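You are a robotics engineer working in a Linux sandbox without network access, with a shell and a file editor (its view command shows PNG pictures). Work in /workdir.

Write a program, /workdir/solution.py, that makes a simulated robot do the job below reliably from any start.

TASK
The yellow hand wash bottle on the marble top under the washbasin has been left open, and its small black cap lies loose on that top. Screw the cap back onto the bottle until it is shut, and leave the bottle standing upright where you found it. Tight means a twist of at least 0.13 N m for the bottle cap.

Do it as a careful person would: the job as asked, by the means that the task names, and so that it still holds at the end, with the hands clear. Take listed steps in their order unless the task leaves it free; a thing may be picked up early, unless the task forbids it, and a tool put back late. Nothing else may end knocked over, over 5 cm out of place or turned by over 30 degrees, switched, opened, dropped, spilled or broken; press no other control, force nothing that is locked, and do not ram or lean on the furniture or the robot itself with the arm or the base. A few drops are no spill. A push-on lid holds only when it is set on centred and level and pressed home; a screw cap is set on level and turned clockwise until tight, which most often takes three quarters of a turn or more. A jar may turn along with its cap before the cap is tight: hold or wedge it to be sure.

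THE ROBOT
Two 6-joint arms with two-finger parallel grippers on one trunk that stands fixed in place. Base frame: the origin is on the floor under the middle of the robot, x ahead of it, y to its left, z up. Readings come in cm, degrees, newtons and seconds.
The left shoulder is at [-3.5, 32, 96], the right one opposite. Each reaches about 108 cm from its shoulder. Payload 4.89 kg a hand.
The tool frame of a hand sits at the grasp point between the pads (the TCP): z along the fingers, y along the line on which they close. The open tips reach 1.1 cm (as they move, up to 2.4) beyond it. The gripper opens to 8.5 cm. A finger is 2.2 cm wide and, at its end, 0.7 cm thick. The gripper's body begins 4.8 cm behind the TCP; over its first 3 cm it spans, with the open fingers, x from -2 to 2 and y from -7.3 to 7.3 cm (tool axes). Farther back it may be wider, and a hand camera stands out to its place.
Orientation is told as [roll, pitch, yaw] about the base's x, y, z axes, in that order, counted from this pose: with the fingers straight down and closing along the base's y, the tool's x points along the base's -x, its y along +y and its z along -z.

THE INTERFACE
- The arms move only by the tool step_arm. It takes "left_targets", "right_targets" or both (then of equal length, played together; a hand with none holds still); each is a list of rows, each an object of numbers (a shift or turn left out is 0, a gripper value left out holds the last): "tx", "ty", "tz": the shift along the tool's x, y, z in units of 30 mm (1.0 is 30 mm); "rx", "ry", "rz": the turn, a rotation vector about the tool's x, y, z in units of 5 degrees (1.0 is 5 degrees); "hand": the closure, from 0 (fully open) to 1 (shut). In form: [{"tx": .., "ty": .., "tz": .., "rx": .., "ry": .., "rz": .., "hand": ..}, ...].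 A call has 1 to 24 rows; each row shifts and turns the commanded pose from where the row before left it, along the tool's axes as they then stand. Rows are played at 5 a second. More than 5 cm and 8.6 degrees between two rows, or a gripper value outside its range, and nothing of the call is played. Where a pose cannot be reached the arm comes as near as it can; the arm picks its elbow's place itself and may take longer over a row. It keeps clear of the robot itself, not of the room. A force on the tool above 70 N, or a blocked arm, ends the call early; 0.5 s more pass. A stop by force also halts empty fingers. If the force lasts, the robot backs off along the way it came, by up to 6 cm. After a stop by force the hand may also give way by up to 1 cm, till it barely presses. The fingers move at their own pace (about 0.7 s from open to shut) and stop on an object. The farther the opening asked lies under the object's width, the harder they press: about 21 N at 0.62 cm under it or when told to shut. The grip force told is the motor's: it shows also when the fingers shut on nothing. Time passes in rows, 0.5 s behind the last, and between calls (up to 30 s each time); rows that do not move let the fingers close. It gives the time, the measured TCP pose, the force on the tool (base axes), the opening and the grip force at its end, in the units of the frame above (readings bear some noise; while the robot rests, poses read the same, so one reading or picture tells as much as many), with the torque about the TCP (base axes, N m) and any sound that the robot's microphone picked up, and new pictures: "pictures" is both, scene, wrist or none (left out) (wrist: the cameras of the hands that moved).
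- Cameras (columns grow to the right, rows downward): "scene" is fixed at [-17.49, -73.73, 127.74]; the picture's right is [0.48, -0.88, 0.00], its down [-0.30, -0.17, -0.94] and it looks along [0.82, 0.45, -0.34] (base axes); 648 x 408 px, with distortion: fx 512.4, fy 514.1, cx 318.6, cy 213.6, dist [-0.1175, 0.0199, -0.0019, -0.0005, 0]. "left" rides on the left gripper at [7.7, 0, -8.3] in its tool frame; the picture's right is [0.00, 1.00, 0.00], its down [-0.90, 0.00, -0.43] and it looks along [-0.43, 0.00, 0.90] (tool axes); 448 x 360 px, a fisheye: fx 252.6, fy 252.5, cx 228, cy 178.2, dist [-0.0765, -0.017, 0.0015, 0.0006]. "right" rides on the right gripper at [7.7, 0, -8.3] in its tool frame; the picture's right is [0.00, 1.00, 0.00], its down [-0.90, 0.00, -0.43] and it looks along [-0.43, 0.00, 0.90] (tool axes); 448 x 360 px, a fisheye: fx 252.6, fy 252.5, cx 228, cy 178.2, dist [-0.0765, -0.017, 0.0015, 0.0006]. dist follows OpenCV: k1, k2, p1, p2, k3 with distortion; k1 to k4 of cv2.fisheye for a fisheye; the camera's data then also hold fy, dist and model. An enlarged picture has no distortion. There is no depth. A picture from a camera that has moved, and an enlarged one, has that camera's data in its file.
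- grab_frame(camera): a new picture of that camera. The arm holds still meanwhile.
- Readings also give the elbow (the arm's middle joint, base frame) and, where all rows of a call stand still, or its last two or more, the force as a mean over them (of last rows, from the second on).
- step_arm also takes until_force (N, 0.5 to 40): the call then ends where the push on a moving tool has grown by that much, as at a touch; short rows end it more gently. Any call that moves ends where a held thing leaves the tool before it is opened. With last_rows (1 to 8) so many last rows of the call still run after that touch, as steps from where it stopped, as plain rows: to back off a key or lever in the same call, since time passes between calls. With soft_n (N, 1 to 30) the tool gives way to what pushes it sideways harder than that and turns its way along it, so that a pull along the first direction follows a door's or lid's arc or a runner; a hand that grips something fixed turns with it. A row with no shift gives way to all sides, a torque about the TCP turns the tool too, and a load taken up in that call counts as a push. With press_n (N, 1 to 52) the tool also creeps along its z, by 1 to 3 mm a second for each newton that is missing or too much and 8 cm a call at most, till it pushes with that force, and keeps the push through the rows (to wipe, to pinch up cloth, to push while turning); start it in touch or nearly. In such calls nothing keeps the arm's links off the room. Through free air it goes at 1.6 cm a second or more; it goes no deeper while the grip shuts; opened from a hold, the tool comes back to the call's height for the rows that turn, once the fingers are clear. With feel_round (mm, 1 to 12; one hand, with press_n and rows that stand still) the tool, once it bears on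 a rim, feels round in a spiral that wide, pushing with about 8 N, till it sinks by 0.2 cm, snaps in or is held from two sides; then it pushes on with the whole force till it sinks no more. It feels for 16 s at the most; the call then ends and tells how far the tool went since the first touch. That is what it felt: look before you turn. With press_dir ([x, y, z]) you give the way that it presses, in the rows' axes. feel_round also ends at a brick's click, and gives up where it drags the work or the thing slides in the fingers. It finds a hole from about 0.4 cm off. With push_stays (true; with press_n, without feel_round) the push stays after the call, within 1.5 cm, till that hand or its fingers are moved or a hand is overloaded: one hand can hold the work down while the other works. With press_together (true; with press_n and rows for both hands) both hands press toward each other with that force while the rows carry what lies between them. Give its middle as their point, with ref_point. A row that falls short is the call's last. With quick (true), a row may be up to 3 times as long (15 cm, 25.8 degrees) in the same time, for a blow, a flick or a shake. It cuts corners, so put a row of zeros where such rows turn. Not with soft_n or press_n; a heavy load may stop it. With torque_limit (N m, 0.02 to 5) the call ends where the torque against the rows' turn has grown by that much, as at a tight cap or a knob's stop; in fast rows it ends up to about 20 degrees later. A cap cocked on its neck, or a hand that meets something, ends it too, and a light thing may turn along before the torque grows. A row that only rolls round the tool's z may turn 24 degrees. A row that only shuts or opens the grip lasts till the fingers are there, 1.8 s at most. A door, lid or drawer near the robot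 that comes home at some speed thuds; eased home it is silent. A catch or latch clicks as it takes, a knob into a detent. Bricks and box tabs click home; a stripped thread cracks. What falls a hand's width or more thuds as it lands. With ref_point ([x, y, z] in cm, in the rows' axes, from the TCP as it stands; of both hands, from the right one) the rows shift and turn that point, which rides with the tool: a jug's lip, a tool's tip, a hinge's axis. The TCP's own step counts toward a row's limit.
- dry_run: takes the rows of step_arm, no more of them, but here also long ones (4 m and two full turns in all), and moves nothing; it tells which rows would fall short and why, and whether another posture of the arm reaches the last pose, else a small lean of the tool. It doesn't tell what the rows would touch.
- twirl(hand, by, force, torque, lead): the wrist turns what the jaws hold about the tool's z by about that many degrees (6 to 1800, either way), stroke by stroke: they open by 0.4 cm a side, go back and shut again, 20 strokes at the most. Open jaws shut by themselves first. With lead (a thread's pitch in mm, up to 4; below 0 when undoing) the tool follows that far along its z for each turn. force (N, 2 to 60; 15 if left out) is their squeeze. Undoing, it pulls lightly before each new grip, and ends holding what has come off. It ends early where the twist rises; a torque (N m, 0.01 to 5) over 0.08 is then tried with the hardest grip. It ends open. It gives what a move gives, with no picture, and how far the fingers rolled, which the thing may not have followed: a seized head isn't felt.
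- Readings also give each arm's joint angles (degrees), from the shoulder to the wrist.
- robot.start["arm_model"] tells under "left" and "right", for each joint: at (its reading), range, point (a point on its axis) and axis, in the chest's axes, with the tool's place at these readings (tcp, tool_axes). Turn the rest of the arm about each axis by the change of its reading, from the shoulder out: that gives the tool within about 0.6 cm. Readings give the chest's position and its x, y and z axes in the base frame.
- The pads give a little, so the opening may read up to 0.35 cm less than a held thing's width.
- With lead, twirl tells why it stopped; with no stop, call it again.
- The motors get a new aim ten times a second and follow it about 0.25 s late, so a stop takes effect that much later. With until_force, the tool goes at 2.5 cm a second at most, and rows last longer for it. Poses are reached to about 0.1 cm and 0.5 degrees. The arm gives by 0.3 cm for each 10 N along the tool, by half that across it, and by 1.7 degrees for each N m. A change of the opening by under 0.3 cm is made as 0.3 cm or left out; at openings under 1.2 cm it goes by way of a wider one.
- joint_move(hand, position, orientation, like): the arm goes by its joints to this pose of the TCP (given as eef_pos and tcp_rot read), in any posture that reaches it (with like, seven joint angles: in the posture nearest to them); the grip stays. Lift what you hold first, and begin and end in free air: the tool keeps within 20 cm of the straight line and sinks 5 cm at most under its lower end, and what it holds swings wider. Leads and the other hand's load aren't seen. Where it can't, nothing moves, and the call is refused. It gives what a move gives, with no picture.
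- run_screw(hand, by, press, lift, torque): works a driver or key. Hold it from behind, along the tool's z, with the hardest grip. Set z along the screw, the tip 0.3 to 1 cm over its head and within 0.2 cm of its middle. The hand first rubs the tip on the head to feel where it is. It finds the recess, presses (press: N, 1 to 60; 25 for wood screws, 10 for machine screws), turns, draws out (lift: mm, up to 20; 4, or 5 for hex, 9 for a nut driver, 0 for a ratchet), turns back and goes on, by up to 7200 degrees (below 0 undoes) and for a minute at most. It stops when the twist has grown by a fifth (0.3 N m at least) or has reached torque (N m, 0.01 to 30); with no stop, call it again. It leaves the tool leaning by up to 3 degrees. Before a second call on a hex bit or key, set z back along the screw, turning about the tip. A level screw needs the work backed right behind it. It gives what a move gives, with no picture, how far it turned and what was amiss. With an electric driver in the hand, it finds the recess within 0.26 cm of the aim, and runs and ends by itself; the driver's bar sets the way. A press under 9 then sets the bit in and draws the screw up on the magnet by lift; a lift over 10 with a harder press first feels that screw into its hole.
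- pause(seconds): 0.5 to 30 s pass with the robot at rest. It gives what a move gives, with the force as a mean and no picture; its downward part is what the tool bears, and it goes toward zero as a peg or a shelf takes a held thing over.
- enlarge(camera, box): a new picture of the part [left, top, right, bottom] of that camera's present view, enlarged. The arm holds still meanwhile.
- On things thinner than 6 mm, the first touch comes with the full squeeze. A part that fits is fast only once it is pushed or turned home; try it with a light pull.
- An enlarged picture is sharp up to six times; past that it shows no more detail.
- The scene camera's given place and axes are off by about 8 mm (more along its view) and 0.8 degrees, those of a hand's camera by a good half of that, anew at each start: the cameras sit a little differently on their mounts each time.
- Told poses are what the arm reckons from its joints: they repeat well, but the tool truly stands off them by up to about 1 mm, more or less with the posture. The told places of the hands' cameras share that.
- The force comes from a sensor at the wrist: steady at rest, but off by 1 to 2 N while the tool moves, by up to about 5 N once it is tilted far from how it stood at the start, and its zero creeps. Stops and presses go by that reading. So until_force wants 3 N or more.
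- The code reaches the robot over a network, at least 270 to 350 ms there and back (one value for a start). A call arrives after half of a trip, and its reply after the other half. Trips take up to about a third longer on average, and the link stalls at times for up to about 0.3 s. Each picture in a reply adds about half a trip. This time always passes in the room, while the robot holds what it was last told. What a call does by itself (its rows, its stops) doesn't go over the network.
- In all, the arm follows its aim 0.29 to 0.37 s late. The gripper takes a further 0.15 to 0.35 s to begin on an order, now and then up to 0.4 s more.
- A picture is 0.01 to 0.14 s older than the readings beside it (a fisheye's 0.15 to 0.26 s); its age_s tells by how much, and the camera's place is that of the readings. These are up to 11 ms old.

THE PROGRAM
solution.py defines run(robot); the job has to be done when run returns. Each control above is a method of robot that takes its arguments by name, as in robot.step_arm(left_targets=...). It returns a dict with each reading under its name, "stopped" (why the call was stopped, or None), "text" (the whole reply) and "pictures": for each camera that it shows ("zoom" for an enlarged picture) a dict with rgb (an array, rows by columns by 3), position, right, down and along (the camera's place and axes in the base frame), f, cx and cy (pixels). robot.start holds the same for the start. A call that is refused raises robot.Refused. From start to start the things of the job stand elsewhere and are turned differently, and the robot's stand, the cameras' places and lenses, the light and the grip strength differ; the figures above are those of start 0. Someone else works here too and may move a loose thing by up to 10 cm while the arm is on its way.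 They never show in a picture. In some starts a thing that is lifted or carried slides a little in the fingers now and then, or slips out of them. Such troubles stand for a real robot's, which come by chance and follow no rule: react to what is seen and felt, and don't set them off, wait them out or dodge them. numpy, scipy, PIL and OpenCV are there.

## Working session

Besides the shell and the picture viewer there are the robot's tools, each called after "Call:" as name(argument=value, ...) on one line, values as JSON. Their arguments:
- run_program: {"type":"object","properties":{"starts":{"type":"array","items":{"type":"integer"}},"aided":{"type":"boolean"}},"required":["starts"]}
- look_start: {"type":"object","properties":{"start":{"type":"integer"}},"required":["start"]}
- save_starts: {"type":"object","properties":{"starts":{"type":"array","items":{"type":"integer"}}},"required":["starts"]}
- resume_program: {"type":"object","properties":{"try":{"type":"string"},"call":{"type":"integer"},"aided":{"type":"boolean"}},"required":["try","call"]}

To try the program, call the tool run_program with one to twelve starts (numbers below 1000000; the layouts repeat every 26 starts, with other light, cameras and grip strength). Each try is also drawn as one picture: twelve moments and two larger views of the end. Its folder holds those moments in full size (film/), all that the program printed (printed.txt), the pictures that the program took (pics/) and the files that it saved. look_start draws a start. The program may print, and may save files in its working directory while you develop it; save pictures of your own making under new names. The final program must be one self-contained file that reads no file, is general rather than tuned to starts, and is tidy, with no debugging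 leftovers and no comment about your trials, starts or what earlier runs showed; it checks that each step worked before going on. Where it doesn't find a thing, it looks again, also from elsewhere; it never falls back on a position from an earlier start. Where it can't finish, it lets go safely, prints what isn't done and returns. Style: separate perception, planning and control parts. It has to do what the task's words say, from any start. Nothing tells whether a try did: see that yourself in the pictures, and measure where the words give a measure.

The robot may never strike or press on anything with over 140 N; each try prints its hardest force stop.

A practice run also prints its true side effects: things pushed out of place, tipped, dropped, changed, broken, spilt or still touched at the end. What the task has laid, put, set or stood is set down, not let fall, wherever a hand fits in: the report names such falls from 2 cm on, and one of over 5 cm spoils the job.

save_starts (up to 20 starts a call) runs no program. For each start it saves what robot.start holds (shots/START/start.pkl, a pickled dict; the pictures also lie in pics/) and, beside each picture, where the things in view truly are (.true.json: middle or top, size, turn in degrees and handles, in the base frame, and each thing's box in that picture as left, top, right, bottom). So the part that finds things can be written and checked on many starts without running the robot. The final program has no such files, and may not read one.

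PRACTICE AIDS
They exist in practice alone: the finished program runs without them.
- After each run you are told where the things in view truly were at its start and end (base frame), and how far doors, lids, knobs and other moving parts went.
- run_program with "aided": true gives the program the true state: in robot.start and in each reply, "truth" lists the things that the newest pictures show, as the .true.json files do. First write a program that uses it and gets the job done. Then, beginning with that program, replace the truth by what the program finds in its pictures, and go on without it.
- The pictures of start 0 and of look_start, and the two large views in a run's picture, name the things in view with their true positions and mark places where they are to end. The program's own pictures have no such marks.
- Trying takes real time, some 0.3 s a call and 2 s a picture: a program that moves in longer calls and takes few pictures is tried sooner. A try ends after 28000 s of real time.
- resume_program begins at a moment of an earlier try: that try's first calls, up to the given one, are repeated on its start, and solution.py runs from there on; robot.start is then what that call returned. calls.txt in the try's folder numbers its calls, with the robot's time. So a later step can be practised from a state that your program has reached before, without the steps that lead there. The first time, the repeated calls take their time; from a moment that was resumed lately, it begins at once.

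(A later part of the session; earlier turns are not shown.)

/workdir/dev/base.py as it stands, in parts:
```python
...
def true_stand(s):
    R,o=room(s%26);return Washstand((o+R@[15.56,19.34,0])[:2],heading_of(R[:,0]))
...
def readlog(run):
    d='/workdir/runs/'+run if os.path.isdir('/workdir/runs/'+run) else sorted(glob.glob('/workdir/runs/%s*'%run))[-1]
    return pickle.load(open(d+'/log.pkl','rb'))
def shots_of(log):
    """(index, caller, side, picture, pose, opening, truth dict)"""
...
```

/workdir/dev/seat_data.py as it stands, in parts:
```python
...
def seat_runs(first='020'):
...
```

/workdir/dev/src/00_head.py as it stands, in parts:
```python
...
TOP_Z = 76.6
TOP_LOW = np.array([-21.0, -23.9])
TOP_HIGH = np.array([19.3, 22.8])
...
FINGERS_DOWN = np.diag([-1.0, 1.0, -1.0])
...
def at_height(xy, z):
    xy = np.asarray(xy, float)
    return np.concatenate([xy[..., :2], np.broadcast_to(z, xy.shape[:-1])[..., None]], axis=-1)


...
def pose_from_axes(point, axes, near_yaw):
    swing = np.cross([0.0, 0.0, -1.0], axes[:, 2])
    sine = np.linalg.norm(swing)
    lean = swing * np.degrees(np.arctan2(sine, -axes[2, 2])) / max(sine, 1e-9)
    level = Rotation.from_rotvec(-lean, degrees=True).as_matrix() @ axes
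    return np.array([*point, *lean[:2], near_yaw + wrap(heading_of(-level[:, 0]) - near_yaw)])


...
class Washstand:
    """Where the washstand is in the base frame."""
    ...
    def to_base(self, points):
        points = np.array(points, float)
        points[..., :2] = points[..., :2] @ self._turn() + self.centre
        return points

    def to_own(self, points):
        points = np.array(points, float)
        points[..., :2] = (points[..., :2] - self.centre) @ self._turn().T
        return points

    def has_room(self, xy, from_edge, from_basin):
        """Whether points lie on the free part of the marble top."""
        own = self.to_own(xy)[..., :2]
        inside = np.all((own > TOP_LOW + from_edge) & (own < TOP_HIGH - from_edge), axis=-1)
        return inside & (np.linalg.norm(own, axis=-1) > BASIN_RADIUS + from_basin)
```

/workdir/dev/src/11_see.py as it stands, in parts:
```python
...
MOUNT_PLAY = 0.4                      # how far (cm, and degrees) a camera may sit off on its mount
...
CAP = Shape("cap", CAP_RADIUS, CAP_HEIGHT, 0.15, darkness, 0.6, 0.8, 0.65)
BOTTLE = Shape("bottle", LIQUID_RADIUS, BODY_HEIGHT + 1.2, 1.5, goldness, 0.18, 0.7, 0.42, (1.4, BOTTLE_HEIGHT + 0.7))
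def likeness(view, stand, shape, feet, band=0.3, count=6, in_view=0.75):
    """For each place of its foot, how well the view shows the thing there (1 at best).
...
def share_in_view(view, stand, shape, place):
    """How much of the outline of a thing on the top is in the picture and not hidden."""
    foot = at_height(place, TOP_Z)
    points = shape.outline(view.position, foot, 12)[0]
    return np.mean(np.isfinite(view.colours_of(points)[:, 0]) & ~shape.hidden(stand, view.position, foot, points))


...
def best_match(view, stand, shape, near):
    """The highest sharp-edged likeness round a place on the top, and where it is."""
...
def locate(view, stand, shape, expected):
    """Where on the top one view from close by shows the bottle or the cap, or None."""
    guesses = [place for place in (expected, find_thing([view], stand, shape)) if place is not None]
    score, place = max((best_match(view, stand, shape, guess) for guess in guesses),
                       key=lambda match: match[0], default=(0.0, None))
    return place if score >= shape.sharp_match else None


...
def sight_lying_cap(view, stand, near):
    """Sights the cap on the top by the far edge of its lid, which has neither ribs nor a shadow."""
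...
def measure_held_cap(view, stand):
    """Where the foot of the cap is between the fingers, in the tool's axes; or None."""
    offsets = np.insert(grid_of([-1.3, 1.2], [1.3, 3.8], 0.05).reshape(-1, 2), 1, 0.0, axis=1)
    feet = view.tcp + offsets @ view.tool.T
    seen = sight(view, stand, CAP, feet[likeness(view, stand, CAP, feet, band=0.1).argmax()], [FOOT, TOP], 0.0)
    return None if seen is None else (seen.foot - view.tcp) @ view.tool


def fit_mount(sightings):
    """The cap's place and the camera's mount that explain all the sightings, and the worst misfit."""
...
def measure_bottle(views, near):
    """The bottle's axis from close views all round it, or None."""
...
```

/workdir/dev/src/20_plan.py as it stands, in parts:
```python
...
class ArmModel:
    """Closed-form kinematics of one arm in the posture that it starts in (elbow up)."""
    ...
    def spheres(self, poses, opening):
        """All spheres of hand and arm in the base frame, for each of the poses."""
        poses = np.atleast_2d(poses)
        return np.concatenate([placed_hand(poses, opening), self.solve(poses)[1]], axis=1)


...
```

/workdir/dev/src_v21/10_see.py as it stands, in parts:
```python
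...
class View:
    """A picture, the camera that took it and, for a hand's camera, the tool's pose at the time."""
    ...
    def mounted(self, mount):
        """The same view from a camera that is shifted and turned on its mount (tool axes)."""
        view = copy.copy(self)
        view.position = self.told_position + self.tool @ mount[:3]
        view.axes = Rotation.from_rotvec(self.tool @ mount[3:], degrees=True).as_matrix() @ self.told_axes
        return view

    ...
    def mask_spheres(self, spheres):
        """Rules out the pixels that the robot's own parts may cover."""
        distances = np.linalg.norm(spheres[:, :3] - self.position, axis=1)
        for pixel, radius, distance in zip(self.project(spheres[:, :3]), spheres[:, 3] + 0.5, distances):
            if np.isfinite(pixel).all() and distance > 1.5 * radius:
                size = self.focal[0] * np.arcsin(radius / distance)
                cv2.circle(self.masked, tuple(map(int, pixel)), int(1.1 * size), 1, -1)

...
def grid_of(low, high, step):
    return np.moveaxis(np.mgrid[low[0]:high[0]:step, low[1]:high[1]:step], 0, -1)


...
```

View /workdir/dev/a.png

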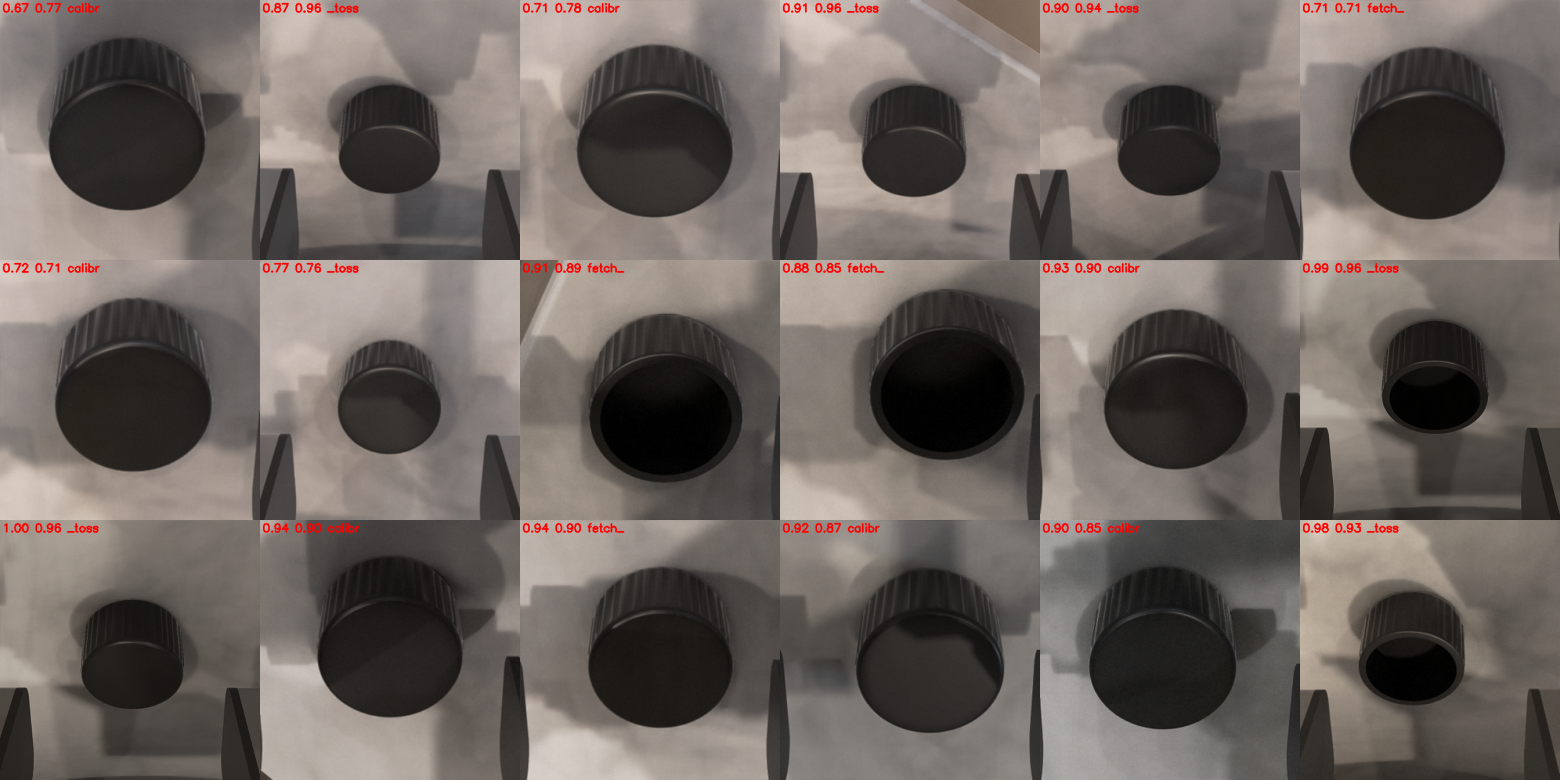

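```bash
cd /workdir; cat > dev/q.py <<'E'
exec(open('/workdir/dev/base.py').read())
from multiprocessing import Pool
items=[]
for run in sorted(glob.glob('/workdir/runs/02[1-3]*')):
    name=os.path.basename(run)
    if not os.path.exists(run+'/log.pkl'): continue
    log=readlog(name); st=true_stand(int(name.split('start')[1])); last=log[0][3]
    arms={s:ArmModel(log[0][3],s) for s in ('left','right')}
    for s in shots_of(log):
        if s['name']=='grab_frame' and ('search' in s['who']) and 'cap' in s['truth']:
            r=next(x[3] for x in log[s['i']::-1] if 'left_tcp_rot' in x[3]); sp=[]
            for side in arms:
                ax=Rotation.from_euler('xyz',r[side+'_tcp_rot'],degrees=True).as_matrix()@FINGERS_DOWN
                sp.append(arms[side].spheres(pose_from_axes(r[side+'_eef_pos'],ax,0.),r[side+'_gripper_width'])[0])
            t=s['truth']['cap']
            items.append((name,s['i'],t['tilt'],np.array(t['centre']),s['p'],s['pose'],np.vstack(sp),st.centre,st.yaw))
pickle.dump(items,open('/workdir/dev/lookshots.pkl','wb'))
def f(it):
    v=View(it[4],it[5]); v.mask_spheres(it[6]); st=Washstand(it[7],it[8])
    grid = at_height(st.to_base(grid_of(TOP_LOW - 1.0, TOP_HIGH + 1.0, 0.25)), TOP_Z); grid=grid[st.has_room(grid,-1,-0.3)]
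    near=np.linalg.norm(grid[:,:2]-it[3][:2],axis=1)<2.5; out=[]
    for band in (0.3,0.5,0.7):
        sc=likeness(v,st,CAP,grid,band); out+=[sc[near].max() if near.any() else 0,sc[~near].max()]
    loc=locate(v,st,CAP,None)
    return (it[0],it[1],it[2],st.to_own(it[3][:2]).round(),round(share_in_view(v,st,CAP,it[3][:2]),2),np.array(out),None if loc is None else (loc-it[3][:2]).round(1))
for r in Pool(2).map(f,items): print(*r)
E
python dev/q.py
```

```text
021_start4 62 180 [-11. -23.] 1.0 [1.   0.36 1.   0.46 1.   0.6 ] [-0.7 -0.2]
021_start4 203 180 [-10. -21.] 1.0 [1.   0.45 1.   0.56 1.   0.65] [-0.7 -0.2]
021_start4 236 180 [-15. -20.] 1.0 [1.   0.38 1.   0.47 1.   0.6 ] [-0.7 -0.2]
021_start4 421 180 [-15. -20.] 1.0 [1.   0.39 1.   0.48 1.   0.6 ] [-0.7 -0.2]
021_start4 560 180 [-15. -20.] 1.0 [1.   0.34 1.   0.44 1.   0.58] [-0.7 -0.2]
021_start4 699 180 [-15. -20.] 1.0 [1.   0.36 1.   0.47 1.   0.58] [-0.7 -0.1]
021_start4 878 180 [-15. -20.] 1.0 [1.   0.41 1.   0.54 1.   0.63] [-0.7 -0.2]
021_start8 57 0 [ 12. -93.] 1.0 [0. 0. 0. 0. 0. 0.] None
021_start8 60 0 [ 12. -93.] 0.6 [0.   0.3  0.   0.47 0.   0.6 ] None
021_start8 63 0 [ 12. -93.] 1.0 [0. 1. 0. 1. 0. 1.] [-28.2  72.5]
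022_start27 67 0 [-16. -19.] 1.0 [1.   0.48 1.   0.56 1.   0.62] [-0.5  0.3]
022_start28 80 0 [-16. -19.] 1.0 [1.   0.46 1.   0.59 1.   0.65] [-0.7  0.1]
022_start32 63 0 [-16. -19.] 1.0 [1.   0.51 1.   0.55 1.   0.69] [-0.1  0.4]
022_start37 69 90 [-17. -19.] 1.0 [0.73 0.44 1.   0.54 1.   0.63] None
022_start37 72 90 [-17. -19.] 1.0 [1.   0.44 1.   0.48 1.   0.55] [-0.1 -0.5]
022_start37 87 180 [-16. -19.] 1.0 [1.   0.47 1.   0.55 1.   0.66] [-0.3  0.1]
```

```bash
cd /workdir; cat dev/tossdata.py; sed -i "s/('search' in s\['who'\])/('search' in s['who'] or '_toss' in s['who'].split('<')[2:4])/; s/runs\/02\[1-3\]\*/runs\/023*/" dev/q.py; python dev/q.py
```

```text
# ---- development only: turn the cap about and photograph it
def _toss(job):
    h = job.capper; rng = np.random.default_rng(int(abs(job.robot.start['pictures']['left']['rgb'].astype(int).sum())))
    ob = Obstacles(job.stand, job.bottle); here = h.aim[:2].copy()
    h.feel(raised(h.aim, -2.5)); h.back_off(PINCH_OPENING, 3.0); job.cap = here
    job.inspect_cap(); axis = -UP
    for turn in range(5):
        for _ in range(60):
            spot = cap_spots(job.stand, job.bottle, here)[0] + rng.uniform(-7, 7, 2)
            if not job.stand.has_room(spot, 2.0, 1.6) or np.linalg.norm(spot - job.bottle) < 5: continue
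            if move := plan_cap_move(h.model, ob, job.cap, axis, spot): break
        print('TOSS to', job.stand.to_own(spot).round(1))
        job.shift_cap(*move[:2]); job.cap = spot
        for pose in survey_poses(job.stand)[:1]:
            if ob.clearance(h.model, pose[None], 3.8) > 1.5: job.travel(h, pose); h.picture()
        axis = job.inspect_cap()
        axis = -UP if axis[2] > 0.5 else axis if axis @ move[2] > 0 else -axis
    raise RuntimeError('done')
Job.set_cap_on = _toss
```

```bash
cd /workdir; sed -i "s/'_toss' in s\['who'\].split('<')\[2:4\]/'_toss' in s['who'].split('<')[1:2]/" dev/q.py; python dev/q.py
```

```text
023_start26 89 0 [-16. -14.] 1.0 [1.   0.6  1.   0.8  1.   0.92] [-0.7 -0.5]
023_start26 104 90 [-15. -22.] 1.0 [0.96 0.59 1.   0.78 1.   0.92] [-0.4 -0.5]
023_start26 119 180 [-15. -21.] 1.0 [1.   0.59 1.   0.77 1.   0.93] [-0.5 -0.4]
023_start26 134 90 [-15. -19.] 1.0 [0.88 0.59 1.   0.76 1.   0.9 ] [-0.3 -0.6]
023_start26 149 0 [-11. -20.] 1.0 [1.   0.59 1.   0.79 1.   0.92] [-0.5 -0.4]
023_start34 74 0 [-13. -18.] 1.0 [1.   0.47 1.   0.59 1.   0.67] [-0.  -0.3]
023_start34 89 90 [-10. -22.] 1.0 [0.99 0.5  1.   0.6  1.   0.7 ] [ 0.3 -0.2]
023_start34 104 180 [-14. -18.] 1.0 [1.   0.43 1.   0.56 1.   0.68] [ 0.  -0.2]
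023_start34 119 90 [-16. -17.] 1.0 [0.95 0.39 1.   0.52 1.   0.68] [-0.1  0. ]
023_start34 134 90 [-16. -19.] 1.0 [0.81 0.46 1.   0.58 1.   0.73] None
023_start38 72 0 [-15. -13.] 1.0 [0.97 0.46 0.99 0.55 1.   0.76] [0.5 0.1]
023_start38 87 90 [-15. -19.] 1.0 [0.93 0.47 1.   0.55 1.   0.74] [0.7 0.3]
023_start38 103 176 [-14. -20.] 1.0 [1.   0.47 1.   0.53 1.   0.71] [0.6 0.3]
023_start38 119 90 [-13. -19.] 1.0 [0.97 0.48 1.   0.55 1.   0.74] [0.8 0.3]
023_start38 134 176 [-17. -14.] 1.0 [1.   0.46 1.   0.53 1.   0.73] [0.6 0.2]
023_start53 75 90 [-14. -19.] 1.0 [0.74 0.32 1.   0.55 1.   0.63] None
023_start53 90 180 [-13. -17.] 1.0 [1.   0.31 1.   0.52 1.   0.61] [-0.5 -0.4]
023_start53 105 180 [-10. -18.] 1.0 [1.   0.31 1.   0.55 1.   0.61] [-0.5 -0.3]
023_start53 120 180 [-10. -20.] 1.0 [1.   0.33 1.   0.5  1.   0.6 ] [-0.5 -0.3]
023_start53 135 180 [-15. -15.] 1.0 [1.   0.31 1.   0.54 1.   0.6 ] [-0.5 -0.4]
023_start54 101 0 [-19. -13.] 1.0 [0.91 0.38 0.97 0.52 0.99 0.63] [-0.3  0.2]
023_start54 116 0 [-15. -16.] 1.0 [0.97 0.39 1.   0.53 1.   0.64] [-0.3  0.1]
023_start54 133 0 [-12. -17.] 1.0 [1.   0.39 1.   0.53 1.   0.64] [-0.2  0.1]
023_start54 148 90 [-19. -17.] 1.0 [0.77 0.41 1.   0.53 1.   0.61] None
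023_start54 163 180 [-15. -21.] 1.0 [1.   0.39 1.   0.53 1.   0.63] [-0.2  0.1]
023_start58 71 0 [-19. -12.] 1.0 [0.89 0.61 0.95 0.75 0.99 0.91] [-0.9 -0.9]
023_start58 87 90 [-18. -16.] 1.0 [0.87 0.64 1.   0.81 1.   0.94] [-0.6 -0.7]
023_start58 102 180 [-11. -22.] 1.0 [1.   0.65 1.   0.78 1.   0.92] [-1.  -0.8]
023_start58 118 90 [-19. -21.] 1.0 [0.7  0.62 0.99 0.75 1.   0.9 ] None
023_start58 133 0 [-16. -21.] 1.0 [1.   0.62 1.   0.79 1.   0.93] [-0.8 -0.8]
```

```bash
cd /workdir; cat dev/seat_data.py; ls -t dev | head -30; grep -h "fit_mount" runs/02[0-3]*/printed.txt | awk '{$1="";print}' | head -70
```

```text
exec(open('/workdir/dev/base.py').read())
np.set_printoptions(precision=3)
def seat_runs(first='020'):
    out=[]
    for d in sorted(glob.glob('/workdir/runs/*/log.pkl')):
        run=d.split('/')[-2]
        if run<first: continue
        cache=d.replace('log.pkl','seat.pkl')
        if not os.path.exists(cache):
            log=readlog(run);S=[s for s in shots_of(log) if s['name']=='enlarge']
            grips=[(i,r) for i,(n,k,who,r) in enumerate(log) if 'grip<pick_cap' in who]
            pickle.dump(([{k:v for k,v in s.items() if k!='view'} for s in S],[(i,{k:v for k,v in r.items() if k!='pictures'}) for i,r in grips]),open(cache,'wb'))
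        S,grips=pickle.load(open(cache,'rb'))
        if not S or not grips: continue
        side=S[-1]['side'];S=[s for s in S if s['side']==side]
        for s in S: s['view']=View(s['p'],s['pose'])
        caps=[s for s in S if 'sight_cap<' in s['who'] and 'calibrate' in s['who']][:6]
        tries=[]
        for n,(i,r) in enumerate(grips):
            end=grips[n+1][0] if n+1<len(grips) else 10**9
            neck=[s for s in S if 'measure_neck' in s['who'] and s['i']<i][-3:]
            last=[s for s in S if 'sight_cap' in s['who'] and s['i']<i][-1]
            held=[s for s in S if 'held_cap' in s['who'] and i<s['i']<end]
            if held and held[0]['truth']['cap']['tilt']<90: tries.append(dict(neck=neck,last=last,held=held,grip=np.array(r[side+'_eef_pos'])))
        if len(caps)==6 and tries: out.append(dict(run=run,st=true_stand(int(run.split('start')[1])),caps=caps,tries=tries))
    return out
lookshots.pkl
q.py
a.png
q2.py
capshots.pkl
logger.py
tossdata.py
toss.py
tmove.py
ed.py
build.sh
src_v21
o.txt
seat_data.py
base.py
fine_data.py
tplan.py
gl_data.py
tglance.py
tfine.py
prof.py
unwrap.py
calls.py
src
tcap.py
pics.py
tstand.py
c.png
b.png
sheet2.py
 fit_mount cap [70.06 0.05] mount [-0.02 0.33 -0.25 -0.31 -0.17 -0.06] 0.005
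 fit_mount cap [70.07 0.03] mount [ 0.04 0.25 -0.31 -0.16 -0.22 -1.19] 0.007
 fit_mount cap [64.91 -4.93] mount [-0.05 -0. 0.68 -0.01 -0.11 -0.06] 0.009
 fit_mount cap [64.91 -4.93] mount [-0.18 -0.05 0.75 -0.1 0.11 -0.08] 0.012
 fit_mount cap [59.97 10.11] mount [ 0.13 0.32 0.52 -0.01 0.29 0. ] 0.005
 fit_mount cap [59.98 10.11] mount [-0. 0.1 0.47 -0.2 0.57 -0.94] 0.011
 fit_mount cap [ 38.92 -45.89] mount [ 0.19 0.26 -0.24 0.08 0.55 -0.05] 0.009
 fit_mount cap [ 38.92 -45.91] mount [ 0.23 0.01 -0.19 0.04 0.46 -1.7 ] 0.022
 fit_mount cap [ 42.47 -42.45] mount [-0.01 0.38 0.23 0.04 0.18 -0.06] 0.006
 fit_mount cap [ 42.47 -42.46] mount [-0.13 0.2 0.23 -0.19 0.44 -0.6 ] 0.016
 fit_mount cap [59.94 4.96] mount [-0.28 -0.16 0.41 0.54 -0.15 0.02] 0.006
 fit_mount cap [59.94 4.97] mount [-0.13 -0.29 0.44 0.51 -0.46 -0.88] 0.007
 fit_mount cap [60. -0.07] mount [ 0.4 0.05 0.2 -0.03 0.24 -0.01] 0.003
 fit_mount cap [60. -0.07] mount [0.29 0.13 0.13 0.08 0.5 0.16] 0.011
 fit_mount cap [60.04 5.07] mount [-0.1 -0.24 0.14 0.05 0.1 -0.04] 0.008
 fit_mount cap [60.04 5.07] mount [-0.05 0.01 0.14 0.55 0.01 0.05] 0.02
 fit_mount cap [54.99 24.98] mount [ 0.01 -0.18 -0.2 0.14 -0. 0.03] 0.003
 fit_mount cap [54.99 24.98] mount [ 0.08 -0.03 -0.2 0.41 -0.14 0.16] 0.01
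 fit_mount cap [34.96 -4.92] mount [ 0.18 -0.02 -0.36 0.03 0.16 -0.01] 0.006
 fit_mount cap [34.96 -4.91] mount [ 0.44 -0.08 -0.32 -0.15 -0.34 0.21] 0.018
 fit_mount cap [54.98 -0.02] mount [-0.5 0.06 0.44 0.06 -0.35 -0.07] 0.005
 fit_mount cap [54.94 -0.01] mount [-0.71 -0.43 0.43 -0.15 0.06 -3.2 ] 0.015
 fit_mount cap [ 45.94 -45.89] mount [ 0.09 -0.13 -0.07 0.03 0.07 0.01] 0.011
 fit_mount cap [ 45.94 -45.89] mount [ 0.11 -0.05 -0.14 0.2 0.08 0.05] 0.012
 fit_mount cap [65.03 -0.15] mount [-0.2 -0.27 0.41 0.7 -0.01 -0.05] 0.01
 fit_mount cap [64.84 0.05] mount [ 0.17 0.49 0.2 -0.22 0.02 -0.06] 0.002
 fit_mount cap [55.01 0.04] mount [ 0.01 0.14 -0.41 -0.6 0.05 0. ] 0.006
 fit_mount cap [55. 0.02] mount [ 0.07 0.2 -0.49 -0.18 -0. -1.11] 0.009
 fit_mount cap [60.02 5.04] mount [-0.16 -0.39 0.61 0.02 -0.49 0.05] 0.01
 fit_mount cap [60.02 5.05] mount [-0.46 -0.5 0.52 -0.09 0.13 -0.36] 0.012
 fit_mount cap [69.88 0.04] mount [-0.38 0.07 0.3 0.22 -0.25 0. ] 0.007
 fit_mount cap [69.9 0.04] mount [-0.54 0.14 0.25 -0.02 0.08 1.53] 0.015
 fit_mount cap [ 39. -45.9] mount [-0.17 -0.28 -0.01 0.06 -0.33 -0.09] 0.01
 fit_mount cap [ 39. -45.89] mount [-0.3 -0.39 -0.11 -0.1 -0.02 -0.38] 0.011
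 fit_mount cap [59.93 5.03] mount [-0.3 -0.11 0.56 -0.07 -0.03 0.01] 0.009
 fit_mount cap [59.93 5.03] mount [-0.46 -0.32 0.52 -0.52 0.33 0.01] 0.009
 fit_mount cap [ 42.34 -42.39] mount [ 0.11 0.47 0.02 0.17 -0.08 -0.12] 0.01
 fit_mount cap [ 42.34 -42.38] mount [ 0.02 0.22 -0.08 -0.38 0.15 -0.03] 0.013
 fit_mount cap [65.06 0.02] mount [-0.01 0.19 0.58 -0.09 -0.05 0.03] 0.005
 fit_mount cap [65.06 0.02] mount [-0.06 0.21 0.53 -0.08 0.06 0.1 ] 0.007
 fit_mount cap [55.03 25.06] mount [ 0.41 -0.29 -0.35 0.09 0.15 0.03] 0.003
 fit_mount cap [55.04 25.06] mount [ 0.45 -0.49 -0.46 -0.04 0.13 -0.96] 0.015
 fit_mount cap [59.89 5.01] mount [-0.28 0.05 0.15 -0.34 -0.06 0.05] 0.008
 fit_mount cap [59.89 5.01] mount [-0.28 0.41 0.16 0.35 -0.06 0.25] 0.013
 fit_mount cap [70.05 0.04] mount [-0.23 -0.03 0.75 0.01 -0.17 -0.02] 0.008
 fit_mount cap [70.05 0.03] mount [-0.45 0.13 0.8 0.07 0.24 0.98] 0.012
 fit_mount cap [ 38.85 -45.99] mount [-0.03 -0.23 -0.11 -2.26 -0.08 0.08] 0.01
 fit_mount cap [ 38.83 -45.98] mount [ 0.03 0.48 -0.35 -0.63 -0.05 -0.53] 0.015
```

```bash
cd /workdir; cat > dev/q.py <<'E'
exec(open('/workdir/dev/seat_data.py').read())
from multiprocessing import Pool
def fm(sightings,w):
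    if w is None: return fit_mount(sightings)
    def misfits(guess):
        edges = [seen.misfits(guess[:3], guess[3:]) for seen in sightings]
        return np.concatenate([*(edge / (w * np.sqrt(len(edge))) for edge in edges), guess[3:] / MOUNT_PLAY, [(guess[2] - TOP_Z) / 0.1]])
    fit = least_squares(misfits, [*sightings[-1].foot[:2], TOP_Z, *np.zeros(6)], x_scale=0.1).x
    return fit[:2], fit[3:], max(np.abs(seen.misfits(fit[:3], fit[3:])).mean() for seen in sightings)
W=[None,0.005,0.01,0.02,0.04]
def f(R):
    st=R['st'];S=[]
    for s in R['caps']:
        x=sight_lying_cap(s['view'],st,np.array(s['truth']['cap']['centre'][:2]))
        if x is None: return None
        S.append(x)
    log=readlog(R['run']); side=R['caps'][0]['side']
    looks=[s for s in shots_of(log) if 'look_at' in s['who'] and s['side']==side and s['name']=='grab_frame'][:6]
    out=[]
    for w in W:
        c3,m3,e3=fm(S[:3],w); c,m,e=fm(S,w); errs=[]
        for mm in (m3,m):
            er=[]
            for s in looks:
                t=np.array(s['truth']['bottle']['centre'][:2]); er.append(np.linalg.norm(best_match(s['view'].mounted(mm),st,BOTTLE,t)[1]-t))
            errs.append(np.mean(er))
        T=R['tries'][0]
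        neck=measure_bottle([s['view'].mounted(m) for s in T['neck']],np.array(T['neck'][0]['truth']['bottle']['centre'][:2]))
        h=T['held'][1 if len(T['held'])>1 else 0]; off=measure_held_cap(h['view'].mounted(m),st)
        out.append([*errs,e,m[5],*(neck if neck is not None else [np.nan]*2),*(off if off is not None else [np.nan]*3),len(T['held'])])
    return R['run'],np.array(out)
res=[r for r in Pool(2).map(f,seat_runs('020')) if r]
pickle.dump(res,open('/tmp/res.pkl','wb'))
A=np.array([r[1] for r in res]);print(len(A))
for k,w in enumerate(W): print(w,'glance',A[:,k,:2].mean(0),A[:,k,:2].max(0),'misfit',A[:,k,2].max(),'rz',np.abs(A[:,k,3]).max(),'dneck',np.nanmax(np.abs(A[:,k,4:6]-A[:,0,4:6])),'off mean',np.nanmean(A[:,k,6:9],0),'sd',np.nanstd(A[:,k,6:9],0))
for r in res: print(r[0],r[1][0,9],r[1][:,6],r[1][:,7])
E
time python dev/q.py
```

```text
23
None glance [0.116 0.153] [0.211 0.432] misfit 0.022154232899853205 rz 3.155626154795672 dneck 0.0 off mean [-0.021  0.017  2.612] sd [0.082 0.044 0.085]
0.005 glance [0.118 0.117] [0.234 0.24 ] misfit 0.022257565009192216 rz 0.8964287747762637 dneck 0.008000000000002672 off mean [-0.018  0.018  2.606] sd [0.083 0.045 0.086]
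0.01 glance [0.124 0.115] [0.281 0.221] misfit 0.02332819299086467 rz 0.26463940676771325 dneck 0.016000000000005343 off mean [-0.01   0.018  2.596] sd [0.097 0.045 0.095]
0.02 glance [0.142 0.12 ] [0.39  0.212] misfit 0.024776866270201228 rz 0.1055680261783403 dneck 0.008000000000002672 off mean [0.008 0.018 2.576] sd [0.132 0.045 0.127]
0.04 glance [0.159 0.124] [0.487 0.234] misfit 0.028283802967845578 rz 0.08294921752007245 dneck 0.008000000000009777 off mean [0.026 0.018 2.555] sd [0.171 0.046 0.17 ]
020_start2 3.0 [-0.058 -0.06  -0.08  -0.119 -0.154] [0.008 0.014 0.016 0.015 0.011]
020_start3 3.0 [0.004 0.01  0.037 0.091 0.145] [0.063 0.064 0.064 0.064 0.067]
020_start5 3.0 [-0.031 -0.018  0.021  0.092  0.158] [0.078 0.076 0.075 0.075 0.078]
020_start6 16.0 [0.023 0.037 0.048 0.064 0.071] [0.086 0.096 0.099 0.098 0.094]
021_start0 3.0 [-0.04  -0.032 -0.     0.06   0.113] [0.011 0.013 0.015 0.016 0.018]
021_start1 3.0 [-0.109 -0.111 -0.119 -0.133 -0.139] [-0.001 -0.007 -0.011 -0.015 -0.025]
021_start10 3.0 [0.035 0.04  0.059 0.095 0.122] [-0.068 -0.069 -0.069 -0.071 -0.075]
021_start11 7.0 [-0.103 -0.099 -0.095 -0.086 -0.077] [0.046 0.045 0.044 0.039 0.022]
021_start12 3.0 [-0.114 -0.115 -0.129 -0.156 -0.183] [-0.071 -0.071 -0.071 -0.073 -0.082]
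021_start13 3.0 [-0.254 -0.261 -0.305 -0.384 -0.452] [0.041 0.041 0.042 0.044 0.049]
021_start4 1.0 [0.134 0.125 0.155 0.228 0.309] [ 0.    -0.006 -0.007 -0.005  0.002]
021_start7 3.0 [0.023 0.022 0.019 0.013 0.005] [0.045 0.045 0.045 0.044 0.04 ]
021_start9 4.0 [0.081 0.076 0.062 0.035 0.007] [0.018 0.022 0.024 0.023 0.021]
022_start27 1.0 [-0.015 -0.01   0.017  0.079  0.149] [0.065 0.064 0.061 0.06  0.064]
022_start28 1.0 [-0.077 -0.072 -0.045  0.008  0.063] [0.024 0.031 0.034 0.034 0.035]
022_start32 1.0 [-0.047 -0.047 -0.043 -0.032 -0.023] [0.064 0.063 0.062 0.064 0.069]
022_start37 1.0 [0.015 0.022 0.062 0.142 0.223] [-0.037 -0.037 -0.036 -0.032 -0.013]
023_start26 1.0 [0.067 0.067 0.073 0.084 0.09 ] [0.017 0.017 0.018 0.02  0.027]
023_start34 1.0 [0.023 0.026 0.041 0.072 0.104] [0.011 0.011 0.011 0.011 0.011]
023_start38 1.0 [-0.097 -0.096 -0.117 -0.161 -0.209] [0.058 0.057 0.058 0.063 0.071]
023_start53 1.0 [0.077 0.08  0.088 0.104 0.123] [ 0.015  0.014  0.013  0.01  -0.001]
023_start54 1.0 [0.022 0.034 0.076 0.162 0.249] [-0.026 -0.023 -0.023 -0.024 -0.027]
023_start58 1.0 [-0.038 -0.038 -0.047 -0.066 -0.087] [-0.056 -0.055 -0.054 -0.052 -0.047]
real	1m48.815s
user	3m18.852s
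sys	0m6.238s
```

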